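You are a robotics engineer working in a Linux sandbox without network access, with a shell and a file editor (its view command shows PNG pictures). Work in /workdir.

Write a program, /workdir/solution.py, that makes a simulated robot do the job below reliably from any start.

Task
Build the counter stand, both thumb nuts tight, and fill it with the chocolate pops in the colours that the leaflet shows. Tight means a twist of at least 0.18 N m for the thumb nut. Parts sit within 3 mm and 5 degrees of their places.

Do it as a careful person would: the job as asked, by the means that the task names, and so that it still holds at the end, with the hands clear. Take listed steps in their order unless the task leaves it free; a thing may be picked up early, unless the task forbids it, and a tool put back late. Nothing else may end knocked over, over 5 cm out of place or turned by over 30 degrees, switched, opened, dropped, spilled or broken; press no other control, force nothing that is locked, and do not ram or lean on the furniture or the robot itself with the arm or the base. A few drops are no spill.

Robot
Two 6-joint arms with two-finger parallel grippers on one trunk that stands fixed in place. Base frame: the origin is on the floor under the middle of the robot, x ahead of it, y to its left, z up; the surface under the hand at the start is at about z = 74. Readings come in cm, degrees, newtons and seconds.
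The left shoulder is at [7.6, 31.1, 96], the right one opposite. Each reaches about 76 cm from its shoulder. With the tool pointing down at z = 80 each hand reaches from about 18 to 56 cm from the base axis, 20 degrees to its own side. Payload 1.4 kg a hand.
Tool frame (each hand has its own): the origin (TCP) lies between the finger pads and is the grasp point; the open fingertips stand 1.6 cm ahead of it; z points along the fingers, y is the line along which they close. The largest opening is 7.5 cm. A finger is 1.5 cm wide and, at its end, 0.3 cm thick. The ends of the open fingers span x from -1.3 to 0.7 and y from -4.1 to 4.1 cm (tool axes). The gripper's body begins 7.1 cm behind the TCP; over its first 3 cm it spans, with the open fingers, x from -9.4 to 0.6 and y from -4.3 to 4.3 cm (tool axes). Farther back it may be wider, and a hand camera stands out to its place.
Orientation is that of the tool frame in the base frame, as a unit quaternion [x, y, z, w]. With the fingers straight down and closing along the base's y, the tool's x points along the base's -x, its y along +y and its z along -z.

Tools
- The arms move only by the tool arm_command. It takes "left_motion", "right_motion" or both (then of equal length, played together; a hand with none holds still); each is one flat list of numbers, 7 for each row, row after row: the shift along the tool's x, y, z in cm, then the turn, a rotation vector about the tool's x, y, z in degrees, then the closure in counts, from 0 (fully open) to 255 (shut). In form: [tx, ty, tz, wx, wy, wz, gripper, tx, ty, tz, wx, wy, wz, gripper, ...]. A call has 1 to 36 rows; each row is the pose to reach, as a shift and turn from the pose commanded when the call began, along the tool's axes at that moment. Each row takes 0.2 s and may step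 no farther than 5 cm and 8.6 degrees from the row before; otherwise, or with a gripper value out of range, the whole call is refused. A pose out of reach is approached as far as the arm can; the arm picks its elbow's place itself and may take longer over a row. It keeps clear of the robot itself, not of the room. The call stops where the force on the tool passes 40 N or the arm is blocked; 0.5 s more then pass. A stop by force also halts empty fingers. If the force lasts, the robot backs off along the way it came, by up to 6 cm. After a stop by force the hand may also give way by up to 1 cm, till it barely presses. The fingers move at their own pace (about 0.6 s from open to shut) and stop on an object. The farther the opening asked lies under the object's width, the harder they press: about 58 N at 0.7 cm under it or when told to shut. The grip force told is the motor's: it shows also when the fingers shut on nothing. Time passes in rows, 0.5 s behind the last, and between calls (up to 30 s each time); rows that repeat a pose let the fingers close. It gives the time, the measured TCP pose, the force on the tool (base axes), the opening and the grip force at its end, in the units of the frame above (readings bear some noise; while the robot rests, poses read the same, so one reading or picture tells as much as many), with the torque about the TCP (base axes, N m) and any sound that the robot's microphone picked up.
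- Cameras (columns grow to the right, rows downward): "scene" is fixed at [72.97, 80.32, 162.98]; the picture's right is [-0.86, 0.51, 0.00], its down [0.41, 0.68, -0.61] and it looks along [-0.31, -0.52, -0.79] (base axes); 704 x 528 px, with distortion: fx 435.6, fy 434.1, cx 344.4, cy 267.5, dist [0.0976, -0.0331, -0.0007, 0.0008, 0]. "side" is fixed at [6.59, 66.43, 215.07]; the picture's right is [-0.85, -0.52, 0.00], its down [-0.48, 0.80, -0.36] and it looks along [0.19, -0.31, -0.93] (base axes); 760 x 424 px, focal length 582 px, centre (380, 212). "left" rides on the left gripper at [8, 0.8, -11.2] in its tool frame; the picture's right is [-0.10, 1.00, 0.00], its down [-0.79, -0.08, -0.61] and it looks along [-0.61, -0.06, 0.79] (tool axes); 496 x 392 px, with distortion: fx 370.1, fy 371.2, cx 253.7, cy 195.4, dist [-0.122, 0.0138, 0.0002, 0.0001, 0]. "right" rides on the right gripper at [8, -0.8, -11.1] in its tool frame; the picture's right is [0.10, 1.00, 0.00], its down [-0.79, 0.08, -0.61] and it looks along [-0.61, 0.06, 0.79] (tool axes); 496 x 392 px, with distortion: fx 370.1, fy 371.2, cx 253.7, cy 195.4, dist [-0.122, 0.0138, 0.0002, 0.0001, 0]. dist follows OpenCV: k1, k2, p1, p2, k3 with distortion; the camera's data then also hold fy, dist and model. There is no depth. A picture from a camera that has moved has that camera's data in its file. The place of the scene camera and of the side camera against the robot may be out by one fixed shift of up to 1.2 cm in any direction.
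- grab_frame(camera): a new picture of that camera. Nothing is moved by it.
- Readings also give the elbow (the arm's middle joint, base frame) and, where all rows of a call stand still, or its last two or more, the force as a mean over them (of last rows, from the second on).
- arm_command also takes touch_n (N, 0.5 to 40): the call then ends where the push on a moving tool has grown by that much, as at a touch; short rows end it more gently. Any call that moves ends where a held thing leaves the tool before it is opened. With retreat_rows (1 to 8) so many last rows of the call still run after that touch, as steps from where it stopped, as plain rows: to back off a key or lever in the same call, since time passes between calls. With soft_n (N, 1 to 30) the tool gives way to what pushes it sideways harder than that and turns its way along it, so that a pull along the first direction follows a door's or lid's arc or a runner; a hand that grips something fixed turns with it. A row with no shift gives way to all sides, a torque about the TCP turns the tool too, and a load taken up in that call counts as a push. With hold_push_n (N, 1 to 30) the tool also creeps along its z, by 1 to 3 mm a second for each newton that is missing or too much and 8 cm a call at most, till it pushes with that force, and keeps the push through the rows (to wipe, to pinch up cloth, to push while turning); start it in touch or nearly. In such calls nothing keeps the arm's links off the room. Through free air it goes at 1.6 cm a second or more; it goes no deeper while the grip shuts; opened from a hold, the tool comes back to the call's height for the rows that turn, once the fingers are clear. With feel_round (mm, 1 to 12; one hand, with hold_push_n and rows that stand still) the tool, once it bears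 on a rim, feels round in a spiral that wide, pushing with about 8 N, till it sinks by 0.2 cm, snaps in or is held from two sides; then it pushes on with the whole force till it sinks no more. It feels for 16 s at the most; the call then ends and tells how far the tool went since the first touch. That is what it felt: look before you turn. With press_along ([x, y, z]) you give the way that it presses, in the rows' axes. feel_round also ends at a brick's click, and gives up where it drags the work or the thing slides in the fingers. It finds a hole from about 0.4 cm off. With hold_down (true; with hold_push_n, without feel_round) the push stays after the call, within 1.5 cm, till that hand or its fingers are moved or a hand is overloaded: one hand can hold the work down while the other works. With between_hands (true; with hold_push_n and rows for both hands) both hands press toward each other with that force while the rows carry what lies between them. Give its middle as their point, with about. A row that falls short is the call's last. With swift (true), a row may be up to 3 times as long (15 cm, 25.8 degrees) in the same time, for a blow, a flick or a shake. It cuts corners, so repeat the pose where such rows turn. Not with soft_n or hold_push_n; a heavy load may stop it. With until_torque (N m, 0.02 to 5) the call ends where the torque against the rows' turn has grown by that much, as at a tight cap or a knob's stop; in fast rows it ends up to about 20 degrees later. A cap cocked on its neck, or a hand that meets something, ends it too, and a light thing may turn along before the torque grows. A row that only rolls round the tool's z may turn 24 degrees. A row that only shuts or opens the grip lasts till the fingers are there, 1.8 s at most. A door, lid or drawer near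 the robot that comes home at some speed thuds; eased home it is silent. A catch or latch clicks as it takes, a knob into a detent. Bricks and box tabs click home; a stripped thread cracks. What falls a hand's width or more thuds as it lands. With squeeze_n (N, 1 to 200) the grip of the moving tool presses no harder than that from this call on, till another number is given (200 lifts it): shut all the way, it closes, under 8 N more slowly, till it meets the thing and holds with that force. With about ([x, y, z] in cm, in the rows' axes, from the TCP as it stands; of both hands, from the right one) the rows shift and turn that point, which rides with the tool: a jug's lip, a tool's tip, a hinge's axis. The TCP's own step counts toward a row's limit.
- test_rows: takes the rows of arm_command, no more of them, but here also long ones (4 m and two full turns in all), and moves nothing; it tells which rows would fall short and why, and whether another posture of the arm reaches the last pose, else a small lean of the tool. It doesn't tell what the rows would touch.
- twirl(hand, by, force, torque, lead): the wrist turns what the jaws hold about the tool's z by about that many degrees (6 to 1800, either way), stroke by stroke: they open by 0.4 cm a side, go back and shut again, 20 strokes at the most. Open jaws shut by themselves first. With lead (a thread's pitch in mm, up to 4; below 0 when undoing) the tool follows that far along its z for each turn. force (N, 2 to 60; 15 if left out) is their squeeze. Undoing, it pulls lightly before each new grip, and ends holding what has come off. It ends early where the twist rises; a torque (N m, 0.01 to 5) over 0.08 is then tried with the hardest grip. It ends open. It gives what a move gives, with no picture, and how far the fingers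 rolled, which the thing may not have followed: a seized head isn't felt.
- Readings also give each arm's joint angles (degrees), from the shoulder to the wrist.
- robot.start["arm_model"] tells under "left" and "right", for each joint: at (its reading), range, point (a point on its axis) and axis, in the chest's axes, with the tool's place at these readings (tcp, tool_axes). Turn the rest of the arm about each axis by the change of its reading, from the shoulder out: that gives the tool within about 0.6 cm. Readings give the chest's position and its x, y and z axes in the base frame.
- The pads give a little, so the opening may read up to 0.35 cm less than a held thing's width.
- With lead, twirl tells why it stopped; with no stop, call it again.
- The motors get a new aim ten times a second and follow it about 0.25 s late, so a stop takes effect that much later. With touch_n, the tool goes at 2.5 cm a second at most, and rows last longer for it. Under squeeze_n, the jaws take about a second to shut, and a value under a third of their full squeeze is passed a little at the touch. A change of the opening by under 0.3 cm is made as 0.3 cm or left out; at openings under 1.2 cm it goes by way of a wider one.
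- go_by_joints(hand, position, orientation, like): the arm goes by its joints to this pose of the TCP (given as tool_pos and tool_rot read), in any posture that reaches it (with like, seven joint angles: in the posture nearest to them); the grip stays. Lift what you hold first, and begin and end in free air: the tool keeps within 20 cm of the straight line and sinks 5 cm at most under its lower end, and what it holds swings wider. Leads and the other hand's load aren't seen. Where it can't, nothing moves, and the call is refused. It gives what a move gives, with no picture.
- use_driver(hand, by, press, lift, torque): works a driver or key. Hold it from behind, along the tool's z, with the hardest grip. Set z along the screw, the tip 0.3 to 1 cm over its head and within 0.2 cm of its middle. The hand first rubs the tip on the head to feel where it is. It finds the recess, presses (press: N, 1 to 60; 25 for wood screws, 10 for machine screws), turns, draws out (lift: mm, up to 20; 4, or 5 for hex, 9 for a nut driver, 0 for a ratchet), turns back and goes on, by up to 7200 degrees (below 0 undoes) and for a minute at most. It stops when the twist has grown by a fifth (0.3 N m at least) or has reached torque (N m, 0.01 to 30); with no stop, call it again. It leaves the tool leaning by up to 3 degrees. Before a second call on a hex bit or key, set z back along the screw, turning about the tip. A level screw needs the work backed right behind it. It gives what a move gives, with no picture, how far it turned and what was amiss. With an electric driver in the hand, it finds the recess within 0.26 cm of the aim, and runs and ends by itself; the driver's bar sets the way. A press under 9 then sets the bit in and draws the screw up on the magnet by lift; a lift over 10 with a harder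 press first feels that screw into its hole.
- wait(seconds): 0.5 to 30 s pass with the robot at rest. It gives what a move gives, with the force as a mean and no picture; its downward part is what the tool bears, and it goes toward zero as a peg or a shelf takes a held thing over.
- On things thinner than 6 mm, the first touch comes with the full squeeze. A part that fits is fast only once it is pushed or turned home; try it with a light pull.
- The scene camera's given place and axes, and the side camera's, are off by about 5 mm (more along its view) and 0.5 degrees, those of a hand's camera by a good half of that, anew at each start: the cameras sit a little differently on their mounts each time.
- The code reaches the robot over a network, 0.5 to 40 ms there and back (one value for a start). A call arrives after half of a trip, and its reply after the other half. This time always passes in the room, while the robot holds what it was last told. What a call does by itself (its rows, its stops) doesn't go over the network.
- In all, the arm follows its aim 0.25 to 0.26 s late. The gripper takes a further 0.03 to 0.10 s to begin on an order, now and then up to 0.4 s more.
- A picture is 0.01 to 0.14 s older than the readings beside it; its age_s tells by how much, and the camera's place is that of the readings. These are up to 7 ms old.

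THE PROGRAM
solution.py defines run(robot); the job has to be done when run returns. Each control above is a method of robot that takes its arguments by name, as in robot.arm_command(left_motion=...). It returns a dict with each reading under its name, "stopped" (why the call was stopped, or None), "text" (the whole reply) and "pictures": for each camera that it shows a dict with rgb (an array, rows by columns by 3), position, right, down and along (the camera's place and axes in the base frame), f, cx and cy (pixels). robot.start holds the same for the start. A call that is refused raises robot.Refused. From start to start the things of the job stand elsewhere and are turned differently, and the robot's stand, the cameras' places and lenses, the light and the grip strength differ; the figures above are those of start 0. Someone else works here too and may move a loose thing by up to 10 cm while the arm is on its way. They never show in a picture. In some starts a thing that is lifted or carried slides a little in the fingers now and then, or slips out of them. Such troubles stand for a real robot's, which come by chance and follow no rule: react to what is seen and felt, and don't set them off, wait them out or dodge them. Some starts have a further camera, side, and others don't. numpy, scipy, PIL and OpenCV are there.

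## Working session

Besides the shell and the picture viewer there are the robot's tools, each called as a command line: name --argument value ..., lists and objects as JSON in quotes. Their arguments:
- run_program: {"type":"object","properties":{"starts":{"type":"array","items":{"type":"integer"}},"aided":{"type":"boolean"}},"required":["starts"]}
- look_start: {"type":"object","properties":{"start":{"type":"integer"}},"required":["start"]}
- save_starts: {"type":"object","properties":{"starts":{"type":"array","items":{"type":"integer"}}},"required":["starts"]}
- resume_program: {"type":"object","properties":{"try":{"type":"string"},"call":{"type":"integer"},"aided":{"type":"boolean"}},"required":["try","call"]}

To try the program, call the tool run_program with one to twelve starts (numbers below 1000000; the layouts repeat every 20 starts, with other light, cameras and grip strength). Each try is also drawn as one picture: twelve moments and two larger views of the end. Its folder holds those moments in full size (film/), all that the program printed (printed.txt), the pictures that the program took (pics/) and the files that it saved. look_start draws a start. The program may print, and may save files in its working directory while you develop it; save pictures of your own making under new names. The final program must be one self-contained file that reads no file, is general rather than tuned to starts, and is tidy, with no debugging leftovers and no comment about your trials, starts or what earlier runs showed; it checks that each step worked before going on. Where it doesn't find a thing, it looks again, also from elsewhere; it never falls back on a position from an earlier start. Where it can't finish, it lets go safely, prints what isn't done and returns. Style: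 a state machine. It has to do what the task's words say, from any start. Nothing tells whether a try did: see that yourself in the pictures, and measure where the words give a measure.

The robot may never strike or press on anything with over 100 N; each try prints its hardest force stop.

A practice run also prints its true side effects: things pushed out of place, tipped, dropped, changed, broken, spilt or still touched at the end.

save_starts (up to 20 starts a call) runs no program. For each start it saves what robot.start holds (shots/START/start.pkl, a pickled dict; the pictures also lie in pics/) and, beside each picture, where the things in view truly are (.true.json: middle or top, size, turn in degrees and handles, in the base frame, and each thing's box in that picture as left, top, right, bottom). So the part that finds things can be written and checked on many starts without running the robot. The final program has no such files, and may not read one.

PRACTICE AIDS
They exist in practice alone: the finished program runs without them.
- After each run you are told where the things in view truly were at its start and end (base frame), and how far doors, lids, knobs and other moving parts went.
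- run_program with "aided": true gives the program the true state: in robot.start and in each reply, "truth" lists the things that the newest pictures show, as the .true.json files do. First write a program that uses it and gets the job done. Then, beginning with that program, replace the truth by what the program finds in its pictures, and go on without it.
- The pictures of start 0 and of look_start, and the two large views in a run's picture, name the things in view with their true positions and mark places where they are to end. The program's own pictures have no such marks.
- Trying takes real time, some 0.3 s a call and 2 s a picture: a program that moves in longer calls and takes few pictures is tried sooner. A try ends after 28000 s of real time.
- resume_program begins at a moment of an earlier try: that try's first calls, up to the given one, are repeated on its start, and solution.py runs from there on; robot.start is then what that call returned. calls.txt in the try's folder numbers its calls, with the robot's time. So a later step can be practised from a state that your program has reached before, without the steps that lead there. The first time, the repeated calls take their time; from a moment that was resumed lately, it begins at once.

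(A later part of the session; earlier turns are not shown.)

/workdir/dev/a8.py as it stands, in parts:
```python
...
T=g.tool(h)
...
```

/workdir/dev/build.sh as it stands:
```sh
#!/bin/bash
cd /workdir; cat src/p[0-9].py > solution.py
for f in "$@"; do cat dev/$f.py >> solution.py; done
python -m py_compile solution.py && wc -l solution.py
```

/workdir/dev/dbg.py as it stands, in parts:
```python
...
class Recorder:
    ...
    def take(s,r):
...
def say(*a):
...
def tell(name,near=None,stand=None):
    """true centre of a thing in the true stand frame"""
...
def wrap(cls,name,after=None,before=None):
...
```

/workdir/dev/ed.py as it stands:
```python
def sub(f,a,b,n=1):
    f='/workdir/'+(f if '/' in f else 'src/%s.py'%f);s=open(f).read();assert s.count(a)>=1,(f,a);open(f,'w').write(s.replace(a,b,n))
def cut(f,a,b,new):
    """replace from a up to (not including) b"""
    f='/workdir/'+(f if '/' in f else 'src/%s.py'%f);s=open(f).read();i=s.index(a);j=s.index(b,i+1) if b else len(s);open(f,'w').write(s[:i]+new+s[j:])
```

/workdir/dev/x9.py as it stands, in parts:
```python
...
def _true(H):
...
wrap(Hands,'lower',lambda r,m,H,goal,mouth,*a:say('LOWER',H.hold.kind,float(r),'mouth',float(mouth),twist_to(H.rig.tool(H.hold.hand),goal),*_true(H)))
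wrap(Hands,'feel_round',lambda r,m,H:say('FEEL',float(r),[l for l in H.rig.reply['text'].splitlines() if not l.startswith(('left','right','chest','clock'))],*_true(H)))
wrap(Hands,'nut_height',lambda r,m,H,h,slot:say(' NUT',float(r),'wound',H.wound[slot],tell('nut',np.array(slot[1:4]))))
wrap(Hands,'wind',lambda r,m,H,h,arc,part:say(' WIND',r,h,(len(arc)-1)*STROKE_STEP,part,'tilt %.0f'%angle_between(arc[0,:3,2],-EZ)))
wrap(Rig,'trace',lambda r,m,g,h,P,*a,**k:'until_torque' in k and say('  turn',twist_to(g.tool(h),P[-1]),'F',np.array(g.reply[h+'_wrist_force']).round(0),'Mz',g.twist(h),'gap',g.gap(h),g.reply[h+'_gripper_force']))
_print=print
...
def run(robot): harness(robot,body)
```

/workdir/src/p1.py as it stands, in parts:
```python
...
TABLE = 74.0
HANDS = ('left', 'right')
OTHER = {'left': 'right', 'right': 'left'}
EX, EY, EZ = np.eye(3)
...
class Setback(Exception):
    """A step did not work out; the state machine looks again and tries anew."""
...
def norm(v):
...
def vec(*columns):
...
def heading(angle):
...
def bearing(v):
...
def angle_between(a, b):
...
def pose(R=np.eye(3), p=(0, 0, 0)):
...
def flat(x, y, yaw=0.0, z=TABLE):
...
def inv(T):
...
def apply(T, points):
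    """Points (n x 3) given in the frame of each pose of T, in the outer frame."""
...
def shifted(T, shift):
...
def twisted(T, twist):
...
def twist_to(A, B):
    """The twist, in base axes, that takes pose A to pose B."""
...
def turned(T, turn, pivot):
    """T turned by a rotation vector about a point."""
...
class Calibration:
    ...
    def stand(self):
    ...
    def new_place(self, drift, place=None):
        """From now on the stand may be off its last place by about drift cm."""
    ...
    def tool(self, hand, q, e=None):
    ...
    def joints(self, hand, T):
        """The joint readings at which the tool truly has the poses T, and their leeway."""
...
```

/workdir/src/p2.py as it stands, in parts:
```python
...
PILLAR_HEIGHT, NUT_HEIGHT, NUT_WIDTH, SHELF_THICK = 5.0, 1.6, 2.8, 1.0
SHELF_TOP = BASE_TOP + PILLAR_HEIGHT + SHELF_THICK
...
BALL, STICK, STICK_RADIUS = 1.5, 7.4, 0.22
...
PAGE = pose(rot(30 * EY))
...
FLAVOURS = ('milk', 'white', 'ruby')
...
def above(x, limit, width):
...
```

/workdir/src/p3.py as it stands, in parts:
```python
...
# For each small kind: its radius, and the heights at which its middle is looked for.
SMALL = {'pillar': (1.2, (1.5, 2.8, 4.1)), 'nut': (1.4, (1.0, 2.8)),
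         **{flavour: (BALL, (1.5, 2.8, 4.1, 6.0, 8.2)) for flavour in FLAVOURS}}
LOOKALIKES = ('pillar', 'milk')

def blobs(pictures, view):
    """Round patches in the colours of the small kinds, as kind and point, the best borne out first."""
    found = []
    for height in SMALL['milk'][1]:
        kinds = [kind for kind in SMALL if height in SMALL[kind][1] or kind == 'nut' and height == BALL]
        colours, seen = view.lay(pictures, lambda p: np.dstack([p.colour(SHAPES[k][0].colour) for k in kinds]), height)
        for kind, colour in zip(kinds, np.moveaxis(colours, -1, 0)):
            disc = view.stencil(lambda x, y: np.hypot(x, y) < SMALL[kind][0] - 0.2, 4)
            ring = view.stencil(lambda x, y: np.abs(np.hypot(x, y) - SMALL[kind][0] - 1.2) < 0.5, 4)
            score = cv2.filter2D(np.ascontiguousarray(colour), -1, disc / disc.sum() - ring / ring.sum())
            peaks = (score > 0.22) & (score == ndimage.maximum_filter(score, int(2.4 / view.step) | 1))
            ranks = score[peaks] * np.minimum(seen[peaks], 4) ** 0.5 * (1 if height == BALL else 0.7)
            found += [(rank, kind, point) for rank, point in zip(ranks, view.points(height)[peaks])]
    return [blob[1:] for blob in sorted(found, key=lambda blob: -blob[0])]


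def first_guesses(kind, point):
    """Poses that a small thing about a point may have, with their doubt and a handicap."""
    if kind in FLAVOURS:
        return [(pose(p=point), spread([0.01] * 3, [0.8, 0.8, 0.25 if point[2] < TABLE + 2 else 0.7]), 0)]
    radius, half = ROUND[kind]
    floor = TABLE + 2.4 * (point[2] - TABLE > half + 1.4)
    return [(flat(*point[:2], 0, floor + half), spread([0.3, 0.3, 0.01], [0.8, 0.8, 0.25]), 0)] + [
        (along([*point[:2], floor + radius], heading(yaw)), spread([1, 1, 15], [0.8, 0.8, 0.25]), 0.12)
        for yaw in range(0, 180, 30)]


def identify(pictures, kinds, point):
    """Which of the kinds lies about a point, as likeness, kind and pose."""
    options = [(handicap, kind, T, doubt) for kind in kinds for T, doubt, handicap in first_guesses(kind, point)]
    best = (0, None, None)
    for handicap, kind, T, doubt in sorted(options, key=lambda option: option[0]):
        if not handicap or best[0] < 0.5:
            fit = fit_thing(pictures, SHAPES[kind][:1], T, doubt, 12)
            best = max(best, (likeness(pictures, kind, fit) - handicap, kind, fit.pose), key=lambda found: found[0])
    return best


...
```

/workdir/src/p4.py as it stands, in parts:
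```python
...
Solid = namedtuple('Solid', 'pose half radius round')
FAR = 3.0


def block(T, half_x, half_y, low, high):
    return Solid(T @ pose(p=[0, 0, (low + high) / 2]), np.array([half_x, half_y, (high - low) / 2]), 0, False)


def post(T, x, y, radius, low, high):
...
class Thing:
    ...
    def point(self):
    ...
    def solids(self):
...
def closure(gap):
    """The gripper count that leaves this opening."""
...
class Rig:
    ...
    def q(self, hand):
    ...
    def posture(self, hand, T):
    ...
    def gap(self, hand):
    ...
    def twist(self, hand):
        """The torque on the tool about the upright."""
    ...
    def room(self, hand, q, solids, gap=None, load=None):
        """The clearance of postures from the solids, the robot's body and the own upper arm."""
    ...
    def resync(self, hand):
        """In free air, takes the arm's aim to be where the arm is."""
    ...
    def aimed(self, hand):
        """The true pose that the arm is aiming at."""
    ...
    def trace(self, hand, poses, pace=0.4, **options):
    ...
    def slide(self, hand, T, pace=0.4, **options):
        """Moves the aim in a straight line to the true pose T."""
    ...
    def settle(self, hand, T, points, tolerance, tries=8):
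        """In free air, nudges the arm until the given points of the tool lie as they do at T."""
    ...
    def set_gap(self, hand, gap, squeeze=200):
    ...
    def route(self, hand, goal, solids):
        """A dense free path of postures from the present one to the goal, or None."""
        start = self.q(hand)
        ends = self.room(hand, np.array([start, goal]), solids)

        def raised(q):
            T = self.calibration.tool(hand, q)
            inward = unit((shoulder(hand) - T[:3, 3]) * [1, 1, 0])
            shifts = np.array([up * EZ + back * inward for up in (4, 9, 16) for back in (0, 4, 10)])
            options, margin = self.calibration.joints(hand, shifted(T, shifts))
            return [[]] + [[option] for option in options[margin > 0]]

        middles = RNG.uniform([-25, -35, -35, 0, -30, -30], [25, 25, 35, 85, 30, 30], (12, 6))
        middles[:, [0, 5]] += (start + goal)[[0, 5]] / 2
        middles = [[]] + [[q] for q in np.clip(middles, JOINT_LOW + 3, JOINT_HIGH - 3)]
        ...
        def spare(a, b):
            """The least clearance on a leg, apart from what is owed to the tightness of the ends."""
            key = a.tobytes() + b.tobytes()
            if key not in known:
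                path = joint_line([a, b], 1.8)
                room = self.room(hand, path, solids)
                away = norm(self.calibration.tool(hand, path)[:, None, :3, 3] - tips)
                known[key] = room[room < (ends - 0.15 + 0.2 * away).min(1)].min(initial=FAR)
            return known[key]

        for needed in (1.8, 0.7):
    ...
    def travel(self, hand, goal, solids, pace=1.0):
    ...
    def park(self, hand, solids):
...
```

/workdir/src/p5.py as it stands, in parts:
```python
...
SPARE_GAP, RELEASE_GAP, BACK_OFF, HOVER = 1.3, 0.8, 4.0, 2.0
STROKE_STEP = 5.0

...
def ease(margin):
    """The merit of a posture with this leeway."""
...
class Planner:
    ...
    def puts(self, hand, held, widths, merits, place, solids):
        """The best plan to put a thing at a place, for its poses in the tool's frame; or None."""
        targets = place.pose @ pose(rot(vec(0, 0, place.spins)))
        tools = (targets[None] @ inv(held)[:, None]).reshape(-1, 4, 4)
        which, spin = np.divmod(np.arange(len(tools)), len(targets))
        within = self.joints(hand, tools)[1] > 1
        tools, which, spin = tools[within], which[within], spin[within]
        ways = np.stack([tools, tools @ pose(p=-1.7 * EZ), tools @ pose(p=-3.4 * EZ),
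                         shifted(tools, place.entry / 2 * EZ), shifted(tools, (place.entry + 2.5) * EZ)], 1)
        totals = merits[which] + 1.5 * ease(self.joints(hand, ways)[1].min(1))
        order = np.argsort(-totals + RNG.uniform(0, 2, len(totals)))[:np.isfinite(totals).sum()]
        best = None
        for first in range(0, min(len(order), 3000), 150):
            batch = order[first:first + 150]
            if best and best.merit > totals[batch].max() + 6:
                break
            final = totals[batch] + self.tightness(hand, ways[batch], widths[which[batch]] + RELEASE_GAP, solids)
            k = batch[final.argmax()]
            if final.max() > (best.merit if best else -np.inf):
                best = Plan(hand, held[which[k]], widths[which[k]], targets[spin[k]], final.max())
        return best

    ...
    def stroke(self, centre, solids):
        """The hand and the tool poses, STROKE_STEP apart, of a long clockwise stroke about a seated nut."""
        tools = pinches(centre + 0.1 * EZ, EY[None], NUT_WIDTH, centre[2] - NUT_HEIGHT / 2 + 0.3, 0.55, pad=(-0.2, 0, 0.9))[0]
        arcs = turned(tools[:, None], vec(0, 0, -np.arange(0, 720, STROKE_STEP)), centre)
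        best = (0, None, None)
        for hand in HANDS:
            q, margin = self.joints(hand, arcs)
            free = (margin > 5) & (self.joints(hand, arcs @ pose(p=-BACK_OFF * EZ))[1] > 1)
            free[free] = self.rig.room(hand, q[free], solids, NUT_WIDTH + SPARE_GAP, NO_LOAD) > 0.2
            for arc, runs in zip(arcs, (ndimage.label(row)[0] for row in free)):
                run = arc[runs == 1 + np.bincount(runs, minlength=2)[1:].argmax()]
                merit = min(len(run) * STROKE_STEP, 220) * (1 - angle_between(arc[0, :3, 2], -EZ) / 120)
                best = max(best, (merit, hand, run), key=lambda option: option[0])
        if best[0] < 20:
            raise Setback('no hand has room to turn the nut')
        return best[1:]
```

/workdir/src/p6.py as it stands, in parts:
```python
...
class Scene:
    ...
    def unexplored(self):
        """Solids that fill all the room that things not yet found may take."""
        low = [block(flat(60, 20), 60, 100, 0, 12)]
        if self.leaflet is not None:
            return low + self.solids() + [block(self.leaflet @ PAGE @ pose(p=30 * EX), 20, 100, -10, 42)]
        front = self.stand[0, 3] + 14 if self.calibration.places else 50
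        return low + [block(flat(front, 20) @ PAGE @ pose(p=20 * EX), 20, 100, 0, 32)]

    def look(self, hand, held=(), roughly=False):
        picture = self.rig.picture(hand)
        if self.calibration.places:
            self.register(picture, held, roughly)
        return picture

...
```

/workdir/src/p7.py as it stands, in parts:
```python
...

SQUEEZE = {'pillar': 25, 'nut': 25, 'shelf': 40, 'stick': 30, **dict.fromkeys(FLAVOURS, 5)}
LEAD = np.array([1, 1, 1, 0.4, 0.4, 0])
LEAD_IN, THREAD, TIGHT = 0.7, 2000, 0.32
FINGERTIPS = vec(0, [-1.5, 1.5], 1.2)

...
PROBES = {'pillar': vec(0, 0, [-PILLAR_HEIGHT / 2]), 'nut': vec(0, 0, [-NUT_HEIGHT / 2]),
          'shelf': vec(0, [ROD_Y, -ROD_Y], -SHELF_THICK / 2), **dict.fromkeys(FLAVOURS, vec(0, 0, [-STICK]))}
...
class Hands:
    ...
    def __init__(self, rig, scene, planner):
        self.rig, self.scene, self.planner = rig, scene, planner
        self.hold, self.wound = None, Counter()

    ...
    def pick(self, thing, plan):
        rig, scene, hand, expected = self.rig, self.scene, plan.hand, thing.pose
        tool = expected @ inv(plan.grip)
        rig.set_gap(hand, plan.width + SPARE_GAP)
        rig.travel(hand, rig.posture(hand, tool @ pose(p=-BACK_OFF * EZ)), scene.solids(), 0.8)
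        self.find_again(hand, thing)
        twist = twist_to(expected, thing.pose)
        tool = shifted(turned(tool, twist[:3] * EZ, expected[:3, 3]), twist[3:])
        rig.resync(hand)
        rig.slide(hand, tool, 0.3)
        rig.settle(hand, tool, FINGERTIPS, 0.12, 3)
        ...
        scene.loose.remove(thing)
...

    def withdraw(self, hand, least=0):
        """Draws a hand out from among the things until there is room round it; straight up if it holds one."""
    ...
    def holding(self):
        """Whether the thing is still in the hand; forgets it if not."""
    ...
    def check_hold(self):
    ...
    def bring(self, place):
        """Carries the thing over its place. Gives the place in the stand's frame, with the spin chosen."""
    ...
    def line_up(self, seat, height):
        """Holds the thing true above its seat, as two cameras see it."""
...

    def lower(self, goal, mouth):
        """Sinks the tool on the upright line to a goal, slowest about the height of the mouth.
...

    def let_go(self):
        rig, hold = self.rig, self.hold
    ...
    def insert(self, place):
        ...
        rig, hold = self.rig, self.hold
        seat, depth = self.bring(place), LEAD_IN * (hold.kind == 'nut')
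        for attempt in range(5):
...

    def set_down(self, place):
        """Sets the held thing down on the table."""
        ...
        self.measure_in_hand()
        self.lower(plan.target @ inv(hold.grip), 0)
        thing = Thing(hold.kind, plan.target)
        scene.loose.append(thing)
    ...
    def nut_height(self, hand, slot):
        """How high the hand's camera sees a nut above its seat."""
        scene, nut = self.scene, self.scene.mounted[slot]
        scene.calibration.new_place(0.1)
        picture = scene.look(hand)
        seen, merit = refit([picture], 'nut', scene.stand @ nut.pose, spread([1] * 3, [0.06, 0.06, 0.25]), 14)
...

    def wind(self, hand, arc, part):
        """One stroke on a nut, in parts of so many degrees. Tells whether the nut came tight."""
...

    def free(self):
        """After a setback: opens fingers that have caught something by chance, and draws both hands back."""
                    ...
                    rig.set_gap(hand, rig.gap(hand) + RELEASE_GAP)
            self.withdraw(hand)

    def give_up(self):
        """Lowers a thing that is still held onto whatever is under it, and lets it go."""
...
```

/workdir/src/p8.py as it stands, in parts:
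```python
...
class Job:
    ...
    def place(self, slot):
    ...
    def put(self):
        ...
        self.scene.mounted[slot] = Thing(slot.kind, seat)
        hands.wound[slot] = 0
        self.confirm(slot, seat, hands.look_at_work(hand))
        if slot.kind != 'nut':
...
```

```bash
cd /workdir/dev; cat > e1.py <<'E'
from ed import *
sub('p4','''FAR = 3.0

''','''FAR = 3.0


class Unknown(Solid):
    """Room that things not yet found may take."""

''')
cut('p4','        start = self.q(hand)\n        ends','        def raised','''        start = self.q(hand)
        groups = [[solid for solid in solids if isinstance(solid, Unknown) == unknown] for unknown in (False, True)]
        groups = [(group, self.room(hand, np.array([start, goal]), group)) for group in groups if group]

''')
cut('p4','                room = self.room(hand, path, solids)','            return known[key]','''                away = norm(self.calibration.tool(hand, path)[:, None, :3, 3] - tips)
                rooms = [(self.room(hand, path, group), (ends - 0.15 + 0.2 * away).min(1)) for group, ends in groups]
                known[key] = min(room[room < owed].min(initial=FAR) for room, owed in rooms)
''')
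cut('p6','        low = [block(flat(60, 20)','    def look(self','''        low = [Unknown(*block(flat(60, 20), 60, 100, -60, 12))]
        if self.leaflet is not None:
            return low + self.solids() + [block(self.leaflet @ PAGE @ pose(p=30 * EX), 20, 100, -10, 42)]
        front = self.stand[0, 3] + 14 if self.calibration.places else 50
        return low + [Unknown(*block(flat(front, 20) @ PAGE @ pose(p=40 * EX), 40, 100, -40, 32))]

''')
sub('p6','"""Solids that fill all the room that things not yet found may take."""','"""The known solids, and all the room that things not yet found may take."""')
cut('p3','SMALL = {','LOOKALIKES','''SMALL = {'pillar': (1.2, (1.5, 2.8, 4.1)), 'nut': (1.4, (1.5, 2.8, 9.6)),
         **{flavour: (BALL, (1.5, 2.8, 4.1, 6.0, 8.2, 9.6)) for flavour in FLAVOURS}}
''')
sub('p3'," or kind == 'nut' and height == BALL]","]")
sub('p3',"    floor = TABLE + 2.4 * (point[2] - TABLE > half + 1.4)\n","    floor = TABLE + (SHELF_TOP if point[2] > TABLE + SHELF_TOP else 2.4 * (point[2] - TABLE > half + 1.4))\n")
# planner
sub('p5','''        """The hand and the tool poses, STROKE_STEP apart, of a long clockwise stroke about a seated nut."""''','''        """The hand, the first tool pose and the angle of a long clockwise stroke about a seated nut."""''')
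sub('p5','best = (0, None, None)\n        for hand in HANDS:\n            q, margin = self.joints(hand, arcs)','best = (0,)\n        for hand in HANDS:\n            q, margin = self.joints(hand, arcs)')
cut('p5','                merit = min(len(run)','        if best[0] < 20','''                span = min((len(run) - 1) * STROKE_STEP, 220)
                merit = span * (1 - angle_between(arc[0, :3, 2], -EZ) / 120)
                best = (merit, hand, run[0], span) if merit > best[0] else best
''')
sub('p5',"        totals = merits[which] + 1.5 * ease(self.joints(hand, ways)[1].min(1))\n","""        totals = merits[which] + 1.5 * ease(self.joints(hand, ways)[1].min(1)) - LEAN * (1 + tools[:, 2, 2])
""")
sub('p5','STROKE_STEP = 5.0','STROKE_STEP, LEAN = 5.0, 12')
# hands
sub('p7',"""SQUEEZE = {'pillar': 25, 'nut': 25,""","""SQUEEZE = {'pillar': 25, 'nut': 40,""")
sub('p7',"LEAD_IN, THREAD, TIGHT = 0.7, 2000, 0.32\n","""
# A nut drops onto its rod to LEAD_IN above its seat and turns about THREAD degrees from there.
# The twist that the wrist reads (N m) includes up to 0.1 of its own friction.
LEAD_IN, THREAD, SNUG, TIGHT = 0.7, 2000, 0.15, 0.34
""")
sub('p7',"self.hold, self.wound = None, Counter()","self.hold = None")
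sub('p8',"        hands.wound[slot] = 0\n","")
cut('p7','    def lower(self','    def let_go','''    def miss(self, goal):
        """The twist that is wanting to a goal, its shift taken halfway between the hand and the held thing's end."""
        now, probes = self.rig.tool(self.hold.hand), apply(self.hold.grip, PROBES[self.hold.kind])
        error = twist_to(now, goal)
        error[3:] = 0.5 * error[3:] + 0.5 * (apply(goal, probes) - apply(now, probes)).mean(0)
        return error

    def lower(self, goal, mouth, run_up=0.6):
        """Sinks the tool on the upright line to a goal, slowest about the height of the mouth.

        Ends there or where the tool is held up, and gives the height that is left.
        """
        rig, hand, trail = self.rig, self.hold.hand, []
        lead = np.clip(twist_to(rig.tool(hand), rig.aimed(hand)), -LEAD, LEAD)
        while True:
            self.check_hold()
            height, level = (T[2, 3] - goal[2, 3] for T in (rig.tool(hand), rig.aimed(hand)))
            trail.append((level, height))
            earlier = [then for aim, then in trail if level + 0.7 < aim <= trail[0][0] - run_up]
            if height < -0.15 or height - level > 1.5 or earlier and earlier[-1] - height < 0.2:
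                return height
            lead = np.clip(lead + 0.6 * self.miss(goal) * (len(trail) > 1), -LEAD, LEAD)
            step = np.clip(0.5 * min(abs(level - mouth), max(level, 0)), 0.25, 1.0)
            rig.slide(hand, shifted(twisted(goal, lead), (level - step) * EZ), 0.3)

    def rub(self, goal):
        """Draws the held thing to and fro, star-wise, over the rod that holds it up. Tells whether it sank."""
        rig, hand = self.rig, self.hold.hand
        centre, top, misses = rig.aimed(hand), rig.tool(hand)[2, 3], [np.zeros(3)]
        for turn, reach in enumerate(np.linspace(0.3, 0.65, 14)):
            rig.slide(hand, shifted(centre, reach * heading(165 * turn)), 0.07)
            self.check_hold()
            if rig.tool(hand)[2, 3] < top - 0.25:
                return True
            misses.append(self.miss(goal)[3:] * [1, 1, 0])
            centre = shifted(centre, 0.2 * (misses[-1] + misses[-2]))
        return False

''')
cut('p7','        seat, depth = self.bring(place)','    def set_down','''        seat = shifted(self.bring(place), LEAD_IN * (hold.kind == 'nut') * EZ)
        mouth, near = place.entry - LEAD_IN * (hold.kind == 'nut'), 0.22 if hold.kind == 'nut' else 0.35
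        for attempt in range(5):
            self.line_up(seat, mouth + HOVER)
            goal = shifted(self.above(seat, 0), 0.15 * heading(120 * attempt) * (attempt > 1))
            rig.resync(hold.hand)
            left = self.lower(goal, mouth)
            while left > near and hold.kind not in FLAVOURS and self.rub(goal):
                left = self.lower(goal, mouth, 0)
            self.scene.calibration.new_place(0.15)
            if left < near:
                return seat
            rig.slide(hold.hand, shifted(goal, (mouth + HOVER + 0.4) * EZ), 0.2)
        raise Setback('the %s did not go in' % hold.kind)

''')
sub('p7',"        self.lower(plan.target @ inv(hold.grip), 0)\n","        rig.resync(hold.hand)\n        self.lower(plan.target @ inv(hold.grip), 0)\n")
cut('p7','    def wind(self','    def free(self','''    def wind(self, hand, first, centre, span):
        """One stroke on a nut, in small steps once it is snug. Tells whether the nut came tight."""
        rig, angle, twists = self.rig, 0, [0]
        rig.settle(hand, first, FINGERTIPS, 0.12, 2)
        if abs(rig.set_gap(hand, 0, SQUEEZE['nut']) - NUT_WIDTH) > 0.3:
            raise Setback('the fingers did not close on the nut')
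        rig.resync(hand)
        while angle < span - 1:
            arc = np.linspace(angle, min(angle + (2.5 if twists[-1] > SNUG else 45), span), 9)[1:]
            whole = rig.trace(hand, shifted(turned(first, vec(0, 0, -arc), centre), -0.3 * EZ), 0.7, until_torque=SNUG)
            reached = (bearing(first[:3, 1]) - bearing(rig.tool(hand)[:3, 1]) + 30) % 360 - 30
            angle = arc[-1] if whole else max(reached, angle + 0.5)
            twists.append(rig.twist(hand))
            if rig.gap(hand) < NUT_WIDTH - 0.35:
                raise Setback('the fingers slid off the nut')
            if min(twists[-2:]) > TIGHT:
                return True
        return False

    def screw(self, slot):
        """Runs a nut down its rod, stroke by stroke, until it is tight."""
        rig, scene = self.rig, self.scene
        hand, first, span = self.planner.stroke(apply(scene.stand, slot[1:4]), scene.solids(but=slot))
        first, tight = inv(scene.stand) @ first, False
        rig.park(OTHER[hand], scene.solids())
        rig.set_gap(hand, NUT_WIDTH + SPARE_GAP)
        rig.travel(hand, rig.posture(hand, scene.stand @ first @ pose(p=-BACK_OFF * EZ)), scene.solids(), 0.8)
        self.nut_height(hand, slot)
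        rig.resync(hand)
        rig.slide(hand, scene.stand @ first, 0.3)
        for _ in range(int(1.7 * THREAD / span) + 1):
            tight = self.wind(hand, scene.stand @ first, apply(scene.stand, slot[1:4]), span)
            rig.set_gap(hand, NUT_WIDTH + SPARE_GAP)
            rig.resync(hand)
            if tight:
                break
            rig.trace(hand, scene.stand @ turned(first, vec(0, 0, np.linspace(-span, 0, 45)[1:]), np.array(slot[1:4])), 1.0)
            self.nut_height(hand, slot)
        rig.slide(hand, rig.tool(hand) @ pose(p=-3.4 * EZ), 0.3)
        if not tight or self.nut_height(hand, slot) > 0.35:
            raise Setback('the nut did not come tight on the shelf')

''')
cut('p7','''            rig.resync(hand)
            if not (self.holding()''','            self.withdraw(hand)\n\n    def give_up','''            if rig.grip[hand] == closure(0) and not (self.holding() and self.hold.hand == hand):
                rig.set_gap(hand, rig.gap(hand) + RELEASE_GAP)
''')
sub('p7','''        scene.calibration.new_place(0.1)
''','''        scene.calibration.new_place(0.2)
''')
cut('dev/x9.py',"wrap(Hands,'feel_round'","wrap(Rig,'trace'",'''wrap(Hands,'rub',lambda r,m,H,g:say('RUB',r,*_true(H)))
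wrap(Hands,'nut_height',lambda r,m,H,h,slot:say(' NUT',float(r),tell('nut',np.array(slot[1:4]))))
wrap(Hands,'wind',lambda r,m,H,h,first,c,span:say(' WIND',r,h,span,'tilt %.0f'%angle_between(first[:3,2],-EZ)))
''')
E
python e1.py; sed -i "s/^RESUME=.*/RESUME=('016_start101',423,'put')/" x9.py; ./build.sh dbg x9; python a8.py | head -5
```

```text
2307 solution.py
[ 37.41  36.29  32.48 -32.75 -15.85   6.22] [47.05 -3.49 79.54] 52.51547127313808
[1.95] [-8.85] [3.] [3.]
True
True
True
```

```bash
cd /workdir; ls; ls src dev; wc -l src/*; cat dev/x9.py; cat dev/build.sh
```

```text
__pycache__
dev
pics
runs
shots
solution.py
src
start0
v
dev:
a1.py
a2.py
a3.py
a4.py
a5.py
a6.py
a7.py
a8.py
build.sh
cal.pkl
cam0.py
col.py
dbg.py
e1.py
ed.py
err1.py
err2.py
fake.py
fit0.py
geo1.py
geo2.py
grip1.py
grip2.py
kin.py
l1.py
l2.py
l3.py
l4.py
l5.py
l6.py
l7.py
l8.py
lg.py
lib.py
m1.py
m10.py
m2.py
m3.py
m4.py
m5.py
m6.py
m7.py
m8.py
m9.py
mont.py
pl.py
plat.py
replay.py
show.py
solution_.py
sv.py
t1.py
t2.py
t3.py
t4.py
t5.py
t6.py
truth.py
x1.py
x10.py
x11.py
x2.py
x3.py
x4.py
x5.py
x6.py
x7.py
x8.py
x9.py
xlib.py
zo.py
zoom.py

src:
p1.py
p2.py
p3.py
p4.py
p5.py
p6.py
p7.py
p8.py
   289 src/p1.py
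   368 src/p2.py
   250 src/p3.py
   351 src/p4.py
   178 src/p5.py
   251 src/p6.py
   325 src/p7.py
   199 src/p8.py
  2211 total
def _state(name):
    def before(j):
        say('STATE',name,j.slot and (j.slot.kind,j.slot.x,float(j.slot.y)));snap(j,j.rig)
        if name=='pick': say('PLAN',j.thing.kind,j.thing.point,j.plan.hand,float(j.plan.merit),'relay' if j.resting else '','w',j.plan.width,'tilt %.0f'%angle_between((j.thing.pose@inv(j.plan.grip))[:3,2],-EZ),'%.0f'%angle_between((j.plan.target@inv(j.plan.grip))[:3,2],-EZ))
    def after(r,m,j):
        if name=='survey': say('STOCK',[(t.kind,t.point.round(1).tolist(),round(float(t.merit),2)) for t in j.scene.loose],len(j.scene.spots),[t.kind for t in j.endangered],''.join(s.kind[0] for s in j.slots))
    wrap(Job,name,after,before);getattr(Job,name).__name__=name
for _n in 'survey pick set_down put put_aside screw recover check finish'.split(): _state(_n)
wrap(Job,'seen_at',lambda r,m,j,slot,seat,P:say('SEEN',slot.kind,r[0].point-seat[:3,3],'tilt %.1f'%angle_between(r[0].pose[:3,2],EZ),float(r[0].merit),bool(r[1]),'TRUE',tell(slot.kind,r[0].point-2.95*EZ*(slot.kind in FLAVOURS))))
def _true(H):
    T=inv(H.scene.stand)@H.rig.tool(H.hold.hand)@H.hold.grip;c=apply(T,-2.95*EZ*(H.hold.kind in FLAVOURS));return c,'%.1f'%angle_between(T[:3,2],EZ),'TRUE',tell(H.hold.kind,c)
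wrap(Hands,'measure',lambda r,m,H,P:say(' MEAS',*_true(H)))
wrap(Hands,'lower',lambda r,m,H,goal,mouth,*a:say('LOWER',H.hold.kind,float(r),'mouth',float(mouth),twist_to(H.rig.tool(H.hold.hand),goal),*_true(H)))
wrap(Hands,'rub',lambda r,m,H,g:say('RUB',r,*_true(H)))
wrap(Hands,'nut_height',lambda r,m,H,h,slot:say(' NUT',float(r),tell('nut',np.array(slot[1:4]))))
wrap(Hands,'wind',lambda r,m,H,h,first,c,span:say(' WIND',r,h,span,'tilt %.0f'%angle_between(first[:3,2],-EZ)))
wrap(Rig,'trace',lambda r,m,g,h,P,*a,**k:'until_torque' in k and say('  turn',twist_to(g.tool(h),P[-1]),'F',np.array(g.reply[h+'_wrist_force']).round(0),'Mz',g.twist(h),'gap',g.gap(h),g.reply[h+'_gripper_force']))
_print=print
def print(*a,**k):
    _print(*a,**k)
    if 'file' not in k: say('PRINT',*a)
RESUME=('016_start101',423,'put')
def body(robot):
    if RESUME: j=unsnap(*RESUME[:2]);j.rig.reply=robot.start;j.run(getattr(j,RESUME[2]))
    else: j=Job(robot);j.run(j.start)
def run(robot): harness(robot,body)
#!/bin/bash
cd /workdir; cat src/p[0-9].py > solution.py
for f in "$@"; do cat dev/$f.py >> solution.py; done
python -m py_compile solution.py && wc -l solution.py
```

```bash
cd /workdir; cat src/p7.py
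```

```text
# ------------------------------------------------------------------------------------- handling

SQUEEZE = {'pillar': 25, 'nut': 40, 'shelf': 40, 'stick': 30, **dict.fromkeys(FLAVOURS, 5)}
LEAD = np.array([1, 1, 1, 0.4, 0.4, 0])

# A nut drops onto its rod to LEAD_IN above its seat and turns about THREAD degrees from there.
# The twist that the wrist reads (N m) includes up to 0.1 of its own friction.
LEAD_IN, THREAD, SNUG, TIGHT = 0.7, 2000, 0.15, 0.34
FINGERTIPS = vec(0, [-1.5, 1.5], 1.2)

# The points of a thing, in its own frame, that have to find a rod or a socket.
PROBES = {'pillar': vec(0, 0, [-PILLAR_HEIGHT / 2]), 'nut': vec(0, 0, [-NUT_HEIGHT / 2]),
          'shelf': vec(0, [ROD_Y, -ROD_Y], -SHELF_THICK / 2), **dict.fromkeys(FLAVOURS, vec(0, 0, [-STICK]))}


def refit(pictures, kind, T, doubt, reach):
    """The pose of a thing that is expected near T, and how well the pictures bear it out."""
    if kind in FLAVOURS:
        ball = fit_thing(pictures, SHAPES[kind][:1], T, doubt, reach).pose[:3, 3]
        turns = RNG.multivariate_normal(np.zeros(3), doubt[:3, :3], 1500) * RNG.uniform(0, 2.5, (1500, 1))
        stick, score = find_stick(pictures, ball, kind, -rot(turns) @ T[:3, 2])
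        T, reach = along(ball, -stick if score > 0.25 else T[:3, 2], T[:3, 0]), 6
    fit = fit_thing(pictures, SHAPES[kind], T, doubt, reach)
    return fit.pose, likeness(pictures, kind, fit)


class Hold:
    """A thing in a hand: its pose in the tool's frame, its width there, the opening, and where it came from."""

    def __init__(self, hand, kind, grip, width, gap, origin):
        self.hand, self.kind, self.grip, self.width, self.gap, self.origin = hand, kind, grip, width, gap, origin


class Hands:
    """Taking things and putting them."""

    def __init__(self, rig, scene, planner):
        self.rig, self.scene, self.planner = rig, scene, planner
        self.hold = None

    def own_picture(self, hand):
        """A picture that tells where things are against the hand itself."""
        picture = self.rig.picture(hand)
        picture.doubt = Calibration.SCATTER
        return picture

    def find_again(self, hand, thing):
        """Corrects the pose of a loose thing that lies before the hand."""
        turn = [3, 3, 5] if thing.kind in FLAVOURS else [0.7, 0.7, 2]
        seen, merit = refit([self.own_picture(hand)], thing.kind, thing.pose, spread(turn, [0.5, 0.5, 0.15]), 22)
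        if merit < 0.35:
            raise Setback('the %s is not where it was' % thing.kind)
        thing.pose = seen

    def pick(self, thing, plan):
        rig, scene, hand, expected = self.rig, self.scene, plan.hand, thing.pose
        tool = expected @ inv(plan.grip)
        rig.set_gap(hand, plan.width + SPARE_GAP)
        rig.travel(hand, rig.posture(hand, tool @ pose(p=-BACK_OFF * EZ)), scene.solids(), 0.8)
        self.find_again(hand, thing)
        twist = twist_to(expected, thing.pose)
        tool = shifted(turned(tool, twist[:3] * EZ, expected[:3, 3]), twist[3:])
        rig.resync(hand)
        rig.slide(hand, tool, 0.3)
        rig.settle(hand, tool, FINGERTIPS, 0.12, 3)
        gap = rig.set_gap(hand, 0, SQUEEZE[thing.kind if plan.width > 1 else 'stick'])
        if abs(gap - plan.width + 0.1) > 0.3:
            raise Setback('the fingers did not close on the %s' % thing.kind)
        grip = inv(rig.tool(hand)) @ thing.pose
        grip[1, 3] = plan.grip[1, 3]
        self.hold = Hold(hand, thing.kind, grip, plan.width, gap, thing.pose)
        scene.loose.remove(thing)
        rig.load[hand] = place_spheres(grip, spheres_of(thing.kind))
        self.withdraw(hand, 3)
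        self.measure_in_hand()

    def withdraw(self, hand, least=0):
        """Draws a hand out from among the things until there is room round it; straight up if it holds one."""
        rig, tool = self.rig, self.rig.tool(hand)
        ways = EZ[None] if len(rig.load[hand]) else unit([-tool[:3, 2], EZ - tool[:3, 2], EZ])
        lengths = np.arange(0, 11, 0.5)
        poses = shifted(tool, ways[:, None] * lengths[:, None])
        q, margin = rig.calibration.joints(hand, poses)
        room = np.minimum(rig.room(hand, q, self.scene.solids()), 1) + 0.05 * np.minimum(margin, 0)
        way = room[:, :10].mean(1).argmax()
        end = np.argmax(np.where(lengths < least, -np.inf, room[way] - 0.03 * lengths))
        if end:
            rig.slide(hand, poses[way, end], 0.25)

    def holding(self):
        """Whether the thing is still in the hand; forgets it if not."""
        hold = self.hold
        if hold and abs(self.rig.gap(hold.hand) - hold.gap) > min(0.45, hold.gap / 2):
            self.hold, self.rig.load[hold.hand] = None, NO_LOAD
        return self.hold is not None

    def check_hold(self):
        kind = self.hold.kind
        if not self.holding():
            raise Setback('the %s left the hand' % kind)

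    def measure_in_hand(self):
        self.measure([self.own_picture(self.hold.hand)])

    def measure(self, pictures):
        """Sees how the thing sits in the hand, and looks farther afield if it seems to have slid."""
        self.check_hold()
        rig, hold = self.rig, self.hold
        tool, best = rig.tool(hold.hand), (None, 0)
        axes = np.kron(np.eye(2), tool[:3, :3])
        doubt = axes @ spread([4, 6, 4] if hold.kind in FLAVOURS else [1.5, 3, 1.5], [0.3, 0.12, 0.3]) @ axes.T
        for scale in (1, 2.2):
            if best[1] < 0.45:
                seen, merit = refit(pictures, hold.kind, tool @ hold.grip, scale ** 2 * doubt, 14 * scale)
                best = (seen, merit) if merit > 1.2 * best[1] else best
        if best[1] < 0.2:
            raise Setback('the %s is not seen in the hand' % hold.kind)
        hold.grip = inv(tool) @ best[0]
        rig.load[hold.hand] = place_spheres(hold.grip, spheres_of(hold.kind))

    def plan_put(self, place):
        hold = self.hold
        return self.planner.puts(hold.hand, hold.grip[None], np.array([hold.width]), np.zeros(1), place, self.scene.solids())

    def station_watcher(self):
        """Brings the free hand's camera to where it sees the held thing from the side, and the stand."""
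        rig, scene, hold = self.rig, self.scene, self.hold
        hand, T = OTHER[hold.hand], rig.tool(hold.hand) @ hold.grip
        probes = apply(T, PROBES[hold.kind])
        focus = np.vstack([probes, probes - EZ * 1.2, probes + EZ * 1.2, T[:3, 3] + 1.6 * EZ])
        rim = apply(scene.stand, grid([-7.5, 7.5], np.linspace(-15.5, 15.5, 6), [BASE_TOP]))
        postures, cameras = rig.viewpoints(hand, (2 * focus.mean(0) + rim.mean(0)) / 3, 22, 55, 15)
        eyes, arm = cameras[:, :3, 3], rig.spheres(hold.hand, load=NO_LOAD)
        shown = [scene.share_in_view(hand, cameras, points) & ~hidden(eyes[:, None], points, arm) for points in (focus, rim)]
        lines = eyes - probes.mean(0)
        own = unit(rig.calibration.camera(hold.hand, rig.q(hold.hand))[:3, 3] - probes.mean(0))
        merits = (80 * (shown[0] & in_sight(eyes, focus, scene.solids(), 0)).mean(1) + 30 * shown[1].mean(1)
                  + 25 * norm(np.cross(unit(lines), own)) - 15 * np.abs(unit(lines)[:, 2] - 0.5) - 0.7 * norm(lines)
                  - 1.5 * effort(rig.q(hand), postures))
        scene.go_to_best(hand, postures, merits, scene.unexplored() + rig.arm_solids(hold.hand, 3))

    def look_at_work(self, hand):
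        """Pictures from the watching hand and the working hand."""
        held = [Thing(self.hold.kind, self.rig.tool(hand) @ self.hold.grip)] if self.hold else []
        pictures = self.scene.update([self.scene.look(h, held) for h in (OTHER[hand], hand)])
        if all(p.on_stand is None for p in pictures):
            raise Setback('the stand is not where it was')
        return pictures

    def above(self, seat, height):
        """The tool pose that holds the thing so high above a seat given in the stand's frame."""
        return shifted(self.scene.stand @ seat, height * EZ) @ inv(self.hold.grip)

    def bring(self, place):
        """Carries the thing over its place. Gives the place in the stand's frame, with the spin chosen."""
        rig, scene, hand = self.rig, self.scene, self.hold.hand
        plan = self.plan_put(place)
        if plan is None:
            raise Setback('the %s cannot be put from this grip' % self.hold.kind)
        seat = inv(scene.stand) @ plan.target
        if rig.gap(OTHER[hand]) > 1:
            rig.set_gap(OTHER[hand], SHUT)
        rig.travel(hand, rig.posture(hand, self.above(seat, place.entry + HOVER + 0.4)), scene.solids(), 0.6)
        self.station_watcher()
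        return seat

    def line_up(self, seat, height):
        """Holds the thing true above its seat, as two cameras see it."""
        rig, hold = self.rig, self.hold
        for _ in range(4):
            self.measure(self.look_at_work(hold.hand))
            tool, probes = self.above(seat, height), apply(hold.grip, PROBES[hold.kind])
            twist = twist_to(rig.tool(hold.hand), tool)
            if norm(twist[:3]) < 2.5 and norm(twist[3:] * [1, 1, 0.5]) < 0.6:
                return
            rig.settle(hold.hand, tool, probes, 0.2, 2)

    def miss(self, goal):
        """The twist that is wanting to a goal, its shift taken halfway between the hand and the held thing's end."""
        now, probes = self.rig.tool(self.hold.hand), apply(self.hold.grip, PROBES[self.hold.kind])
        error = twist_to(now, goal)
        error[3:] = 0.5 * error[3:] + 0.5 * (apply(goal, probes) - apply(now, probes)).mean(0)
        return error

    def lower(self, goal, mouth, run_up=0.6):
        """Sinks the tool on the upright line to a goal, slowest about the height of the mouth.

        Ends there or where the tool is held up, and gives the height that is left.
        """
        rig, hand, trail = self.rig, self.hold.hand, []
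        lead = np.clip(twist_to(rig.tool(hand), rig.aimed(hand)), -LEAD, LEAD)
        while True:
            self.check_hold()
            height, level = (T[2, 3] - goal[2, 3] for T in (rig.tool(hand), rig.aimed(hand)))
            trail.append((level, height))
            earlier = [then for aim, then in trail if level + 0.7 < aim <= trail[0][0] - run_up]
            if height < -0.15 or height - level > 1.5 or earlier and earlier[-1] - height < 0.2:
                return height
            lead = np.clip(lead + 0.6 * self.miss(goal) * (len(trail) > 1), -LEAD, LEAD)
            step = np.clip(0.5 * min(abs(level - mouth), max(level, 0)), 0.25, 1.0)
            rig.slide(hand, shifted(twisted(goal, lead), (level - step) * EZ), 0.3)

    def rub(self, goal):
        """Draws the held thing to and fro, star-wise, over the rod that holds it up. Tells whether it sank."""
        rig, hand = self.rig, self.hold.hand
        centre, top, misses = rig.aimed(hand), rig.tool(hand)[2, 3], [np.zeros(3)]
        for turn, reach in enumerate(np.linspace(0.3, 0.65, 14)):
            rig.slide(hand, shifted(centre, reach * heading(165 * turn)), 0.07)
            self.check_hold()
            if rig.tool(hand)[2, 3] < top - 0.25:
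                return True
            misses.append(self.miss(goal)[3:] * [1, 1, 0])
            centre = shifted(centre, 0.2 * (misses[-1] + misses[-2]))
        return False

    def let_go(self):
        rig, hold = self.rig, self.hold
        now, aim = rig.tool(hold.hand), rig.aimed(hold.hand)
        rig.slide(hold.hand, shifted(now, max(aim[2, 3] - now[2, 3], -0.15) * EZ))
        rig.set_gap(hold.hand, hold.width + RELEASE_GAP)
        self.hold, rig.load[hold.hand] = None, NO_LOAD
        rig.slide(hold.hand, rig.tool(hold.hand) @ pose(p=-3.4 * EZ), 0.3)

    def insert(self, place):
        """Brings the held thing onto its rod or into its socket. Gives its seat in the stand's frame."""
        rig, hold = self.rig, self.hold
        seat = shifted(self.bring(place), LEAD_IN * (hold.kind == 'nut') * EZ)
        mouth, near = place.entry - LEAD_IN * (hold.kind == 'nut'), 0.22 if hold.kind == 'nut' else 0.35
        for attempt in range(5):
            self.line_up(seat, mouth + HOVER)
            goal = shifted(self.above(seat, 0), 0.15 * heading(120 * attempt) * (attempt > 1))
            rig.resync(hold.hand)
            left = self.lower(goal, mouth)
            while left > near and hold.kind not in FLAVOURS and self.rub(goal):
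                left = self.lower(goal, mouth, 0)
            self.scene.calibration.new_place(0.15)
            if left < near:
                return seat
            rig.slide(hold.hand, shifted(goal, (mouth + HOVER + 0.4) * EZ), 0.2)
        raise Setback('the %s did not go in' % hold.kind)

    def set_down(self, place):
        """Sets the held thing down on the table."""
        rig, scene, hold = self.rig, self.scene, self.hold
        plan = self.plan_put(place)
        if plan is None:
            raise Setback('the %s cannot be set down from this grip' % hold.kind)
        rig.travel(hold.hand, rig.posture(hold.hand, shifted(plan.target @ inv(hold.grip), 2.5 * EZ)), scene.solids(), 0.6)
        self.measure_in_hand()
        rig.resync(hold.hand)
        self.lower(plan.target @ inv(hold.grip), 0)
        thing = Thing(hold.kind, plan.target)
        scene.loose.append(thing)
        self.let_go()
        self.find_again(hold.hand, thing)

    def nut_height(self, hand, slot):
        """How high the hand's camera sees a nut above its seat."""
        scene, nut = self.scene, self.scene.mounted[slot]
        scene.calibration.new_place(0.2)
        picture = scene.look(hand)
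        seen, merit = refit([picture], 'nut', scene.stand @ nut.pose, spread([1] * 3, [0.06, 0.06, 0.25]), 14)
        if merit < 0.2:
            raise Setback('the nut is not seen on its rod')
        nut.pose = pose(p=[slot.x, slot.y, seen[2, 3] - TABLE])
        return nut.point[2] - slot.z

    def wind(self, hand, first, centre, span):
        """One stroke on a nut, in small steps once it is snug. Tells whether the nut came tight."""
        rig, angle, twists = self.rig, 0, [0]
        rig.settle(hand, first, FINGERTIPS, 0.12, 2)
        if abs(rig.set_gap(hand, 0, SQUEEZE['nut']) - NUT_WIDTH) > 0.3:
            raise Setback('the fingers did not close on the nut')
        rig.resync(hand)
        while angle < span - 1:
            arc = np.linspace(angle, min(angle + (2.5 if twists[-1] > SNUG else 45), span), 9)[1:]
            whole = rig.trace(hand, shifted(turned(first, vec(0, 0, -arc), centre), -0.3 * EZ), 0.7, until_torque=SNUG)
            reached = (bearing(first[:3, 1]) - bearing(rig.tool(hand)[:3, 1]) + 30) % 360 - 30
            angle = arc[-1] if whole else max(reached, angle + 0.5)
            twists.append(rig.twist(hand))
            if rig.gap(hand) < NUT_WIDTH - 0.35:
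                raise Setback('the fingers slid off the nut')
            if min(twists[-2:]) > TIGHT:
                return True
        return False

    def screw(self, slot):
        """Runs a nut down its rod, stroke by stroke, until it is tight."""
        rig, scene = self.rig, self.scene
        hand, first, span = self.planner.stroke(apply(scene.stand, slot[1:4]), scene.solids(but=slot))
        first, tight = inv(scene.stand) @ first, False
        rig.park(OTHER[hand], scene.solids())
        rig.set_gap(hand, NUT_WIDTH + SPARE_GAP)
        rig.travel(hand, rig.posture(hand, scene.stand @ first @ pose(p=-BACK_OFF * EZ)), scene.solids(), 0.8)
        self.nut_height(hand, slot)
        rig.resync(hand)
        rig.slide(hand, scene.stand @ first, 0.3)
        for _ in range(int(1.7 * THREAD / span) + 1):
            tight = self.wind(hand, scene.stand @ first, apply(scene.stand, slot[1:4]), span)
            rig.set_gap(hand, NUT_WIDTH + SPARE_GAP)
            rig.resync(hand)
            if tight:
                break
            rig.trace(hand, scene.stand @ turned(first, vec(0, 0, np.linspace(-span, 0, 45)[1:]), np.array(slot[1:4])), 1.0)
            self.nut_height(hand, slot)
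        rig.slide(hand, rig.tool(hand) @ pose(p=-3.4 * EZ), 0.3)
        if not tight or self.nut_height(hand, slot) > 0.35:
            raise Setback('the nut did not come tight on the shelf')

    def free(self):
        """After a setback: opens fingers that have caught something by chance, and draws both hands back."""
        rig = self.rig
        for hand in HANDS:
            if rig.grip[hand] == closure(0) and not (self.holding() and self.hold.hand == hand):
                rig.set_gap(hand, rig.gap(hand) + RELEASE_GAP)
            self.withdraw(hand)

    def give_up(self):
        """Lowers a thing that is still held onto whatever is under it, and lets it go."""
        if self.holding():
            tool = self.rig.tool(self.hold.hand)
            self.lower(shifted(tool, (TABLE - tool[2, 3]) * EZ), 0)
            self.let_go()
```

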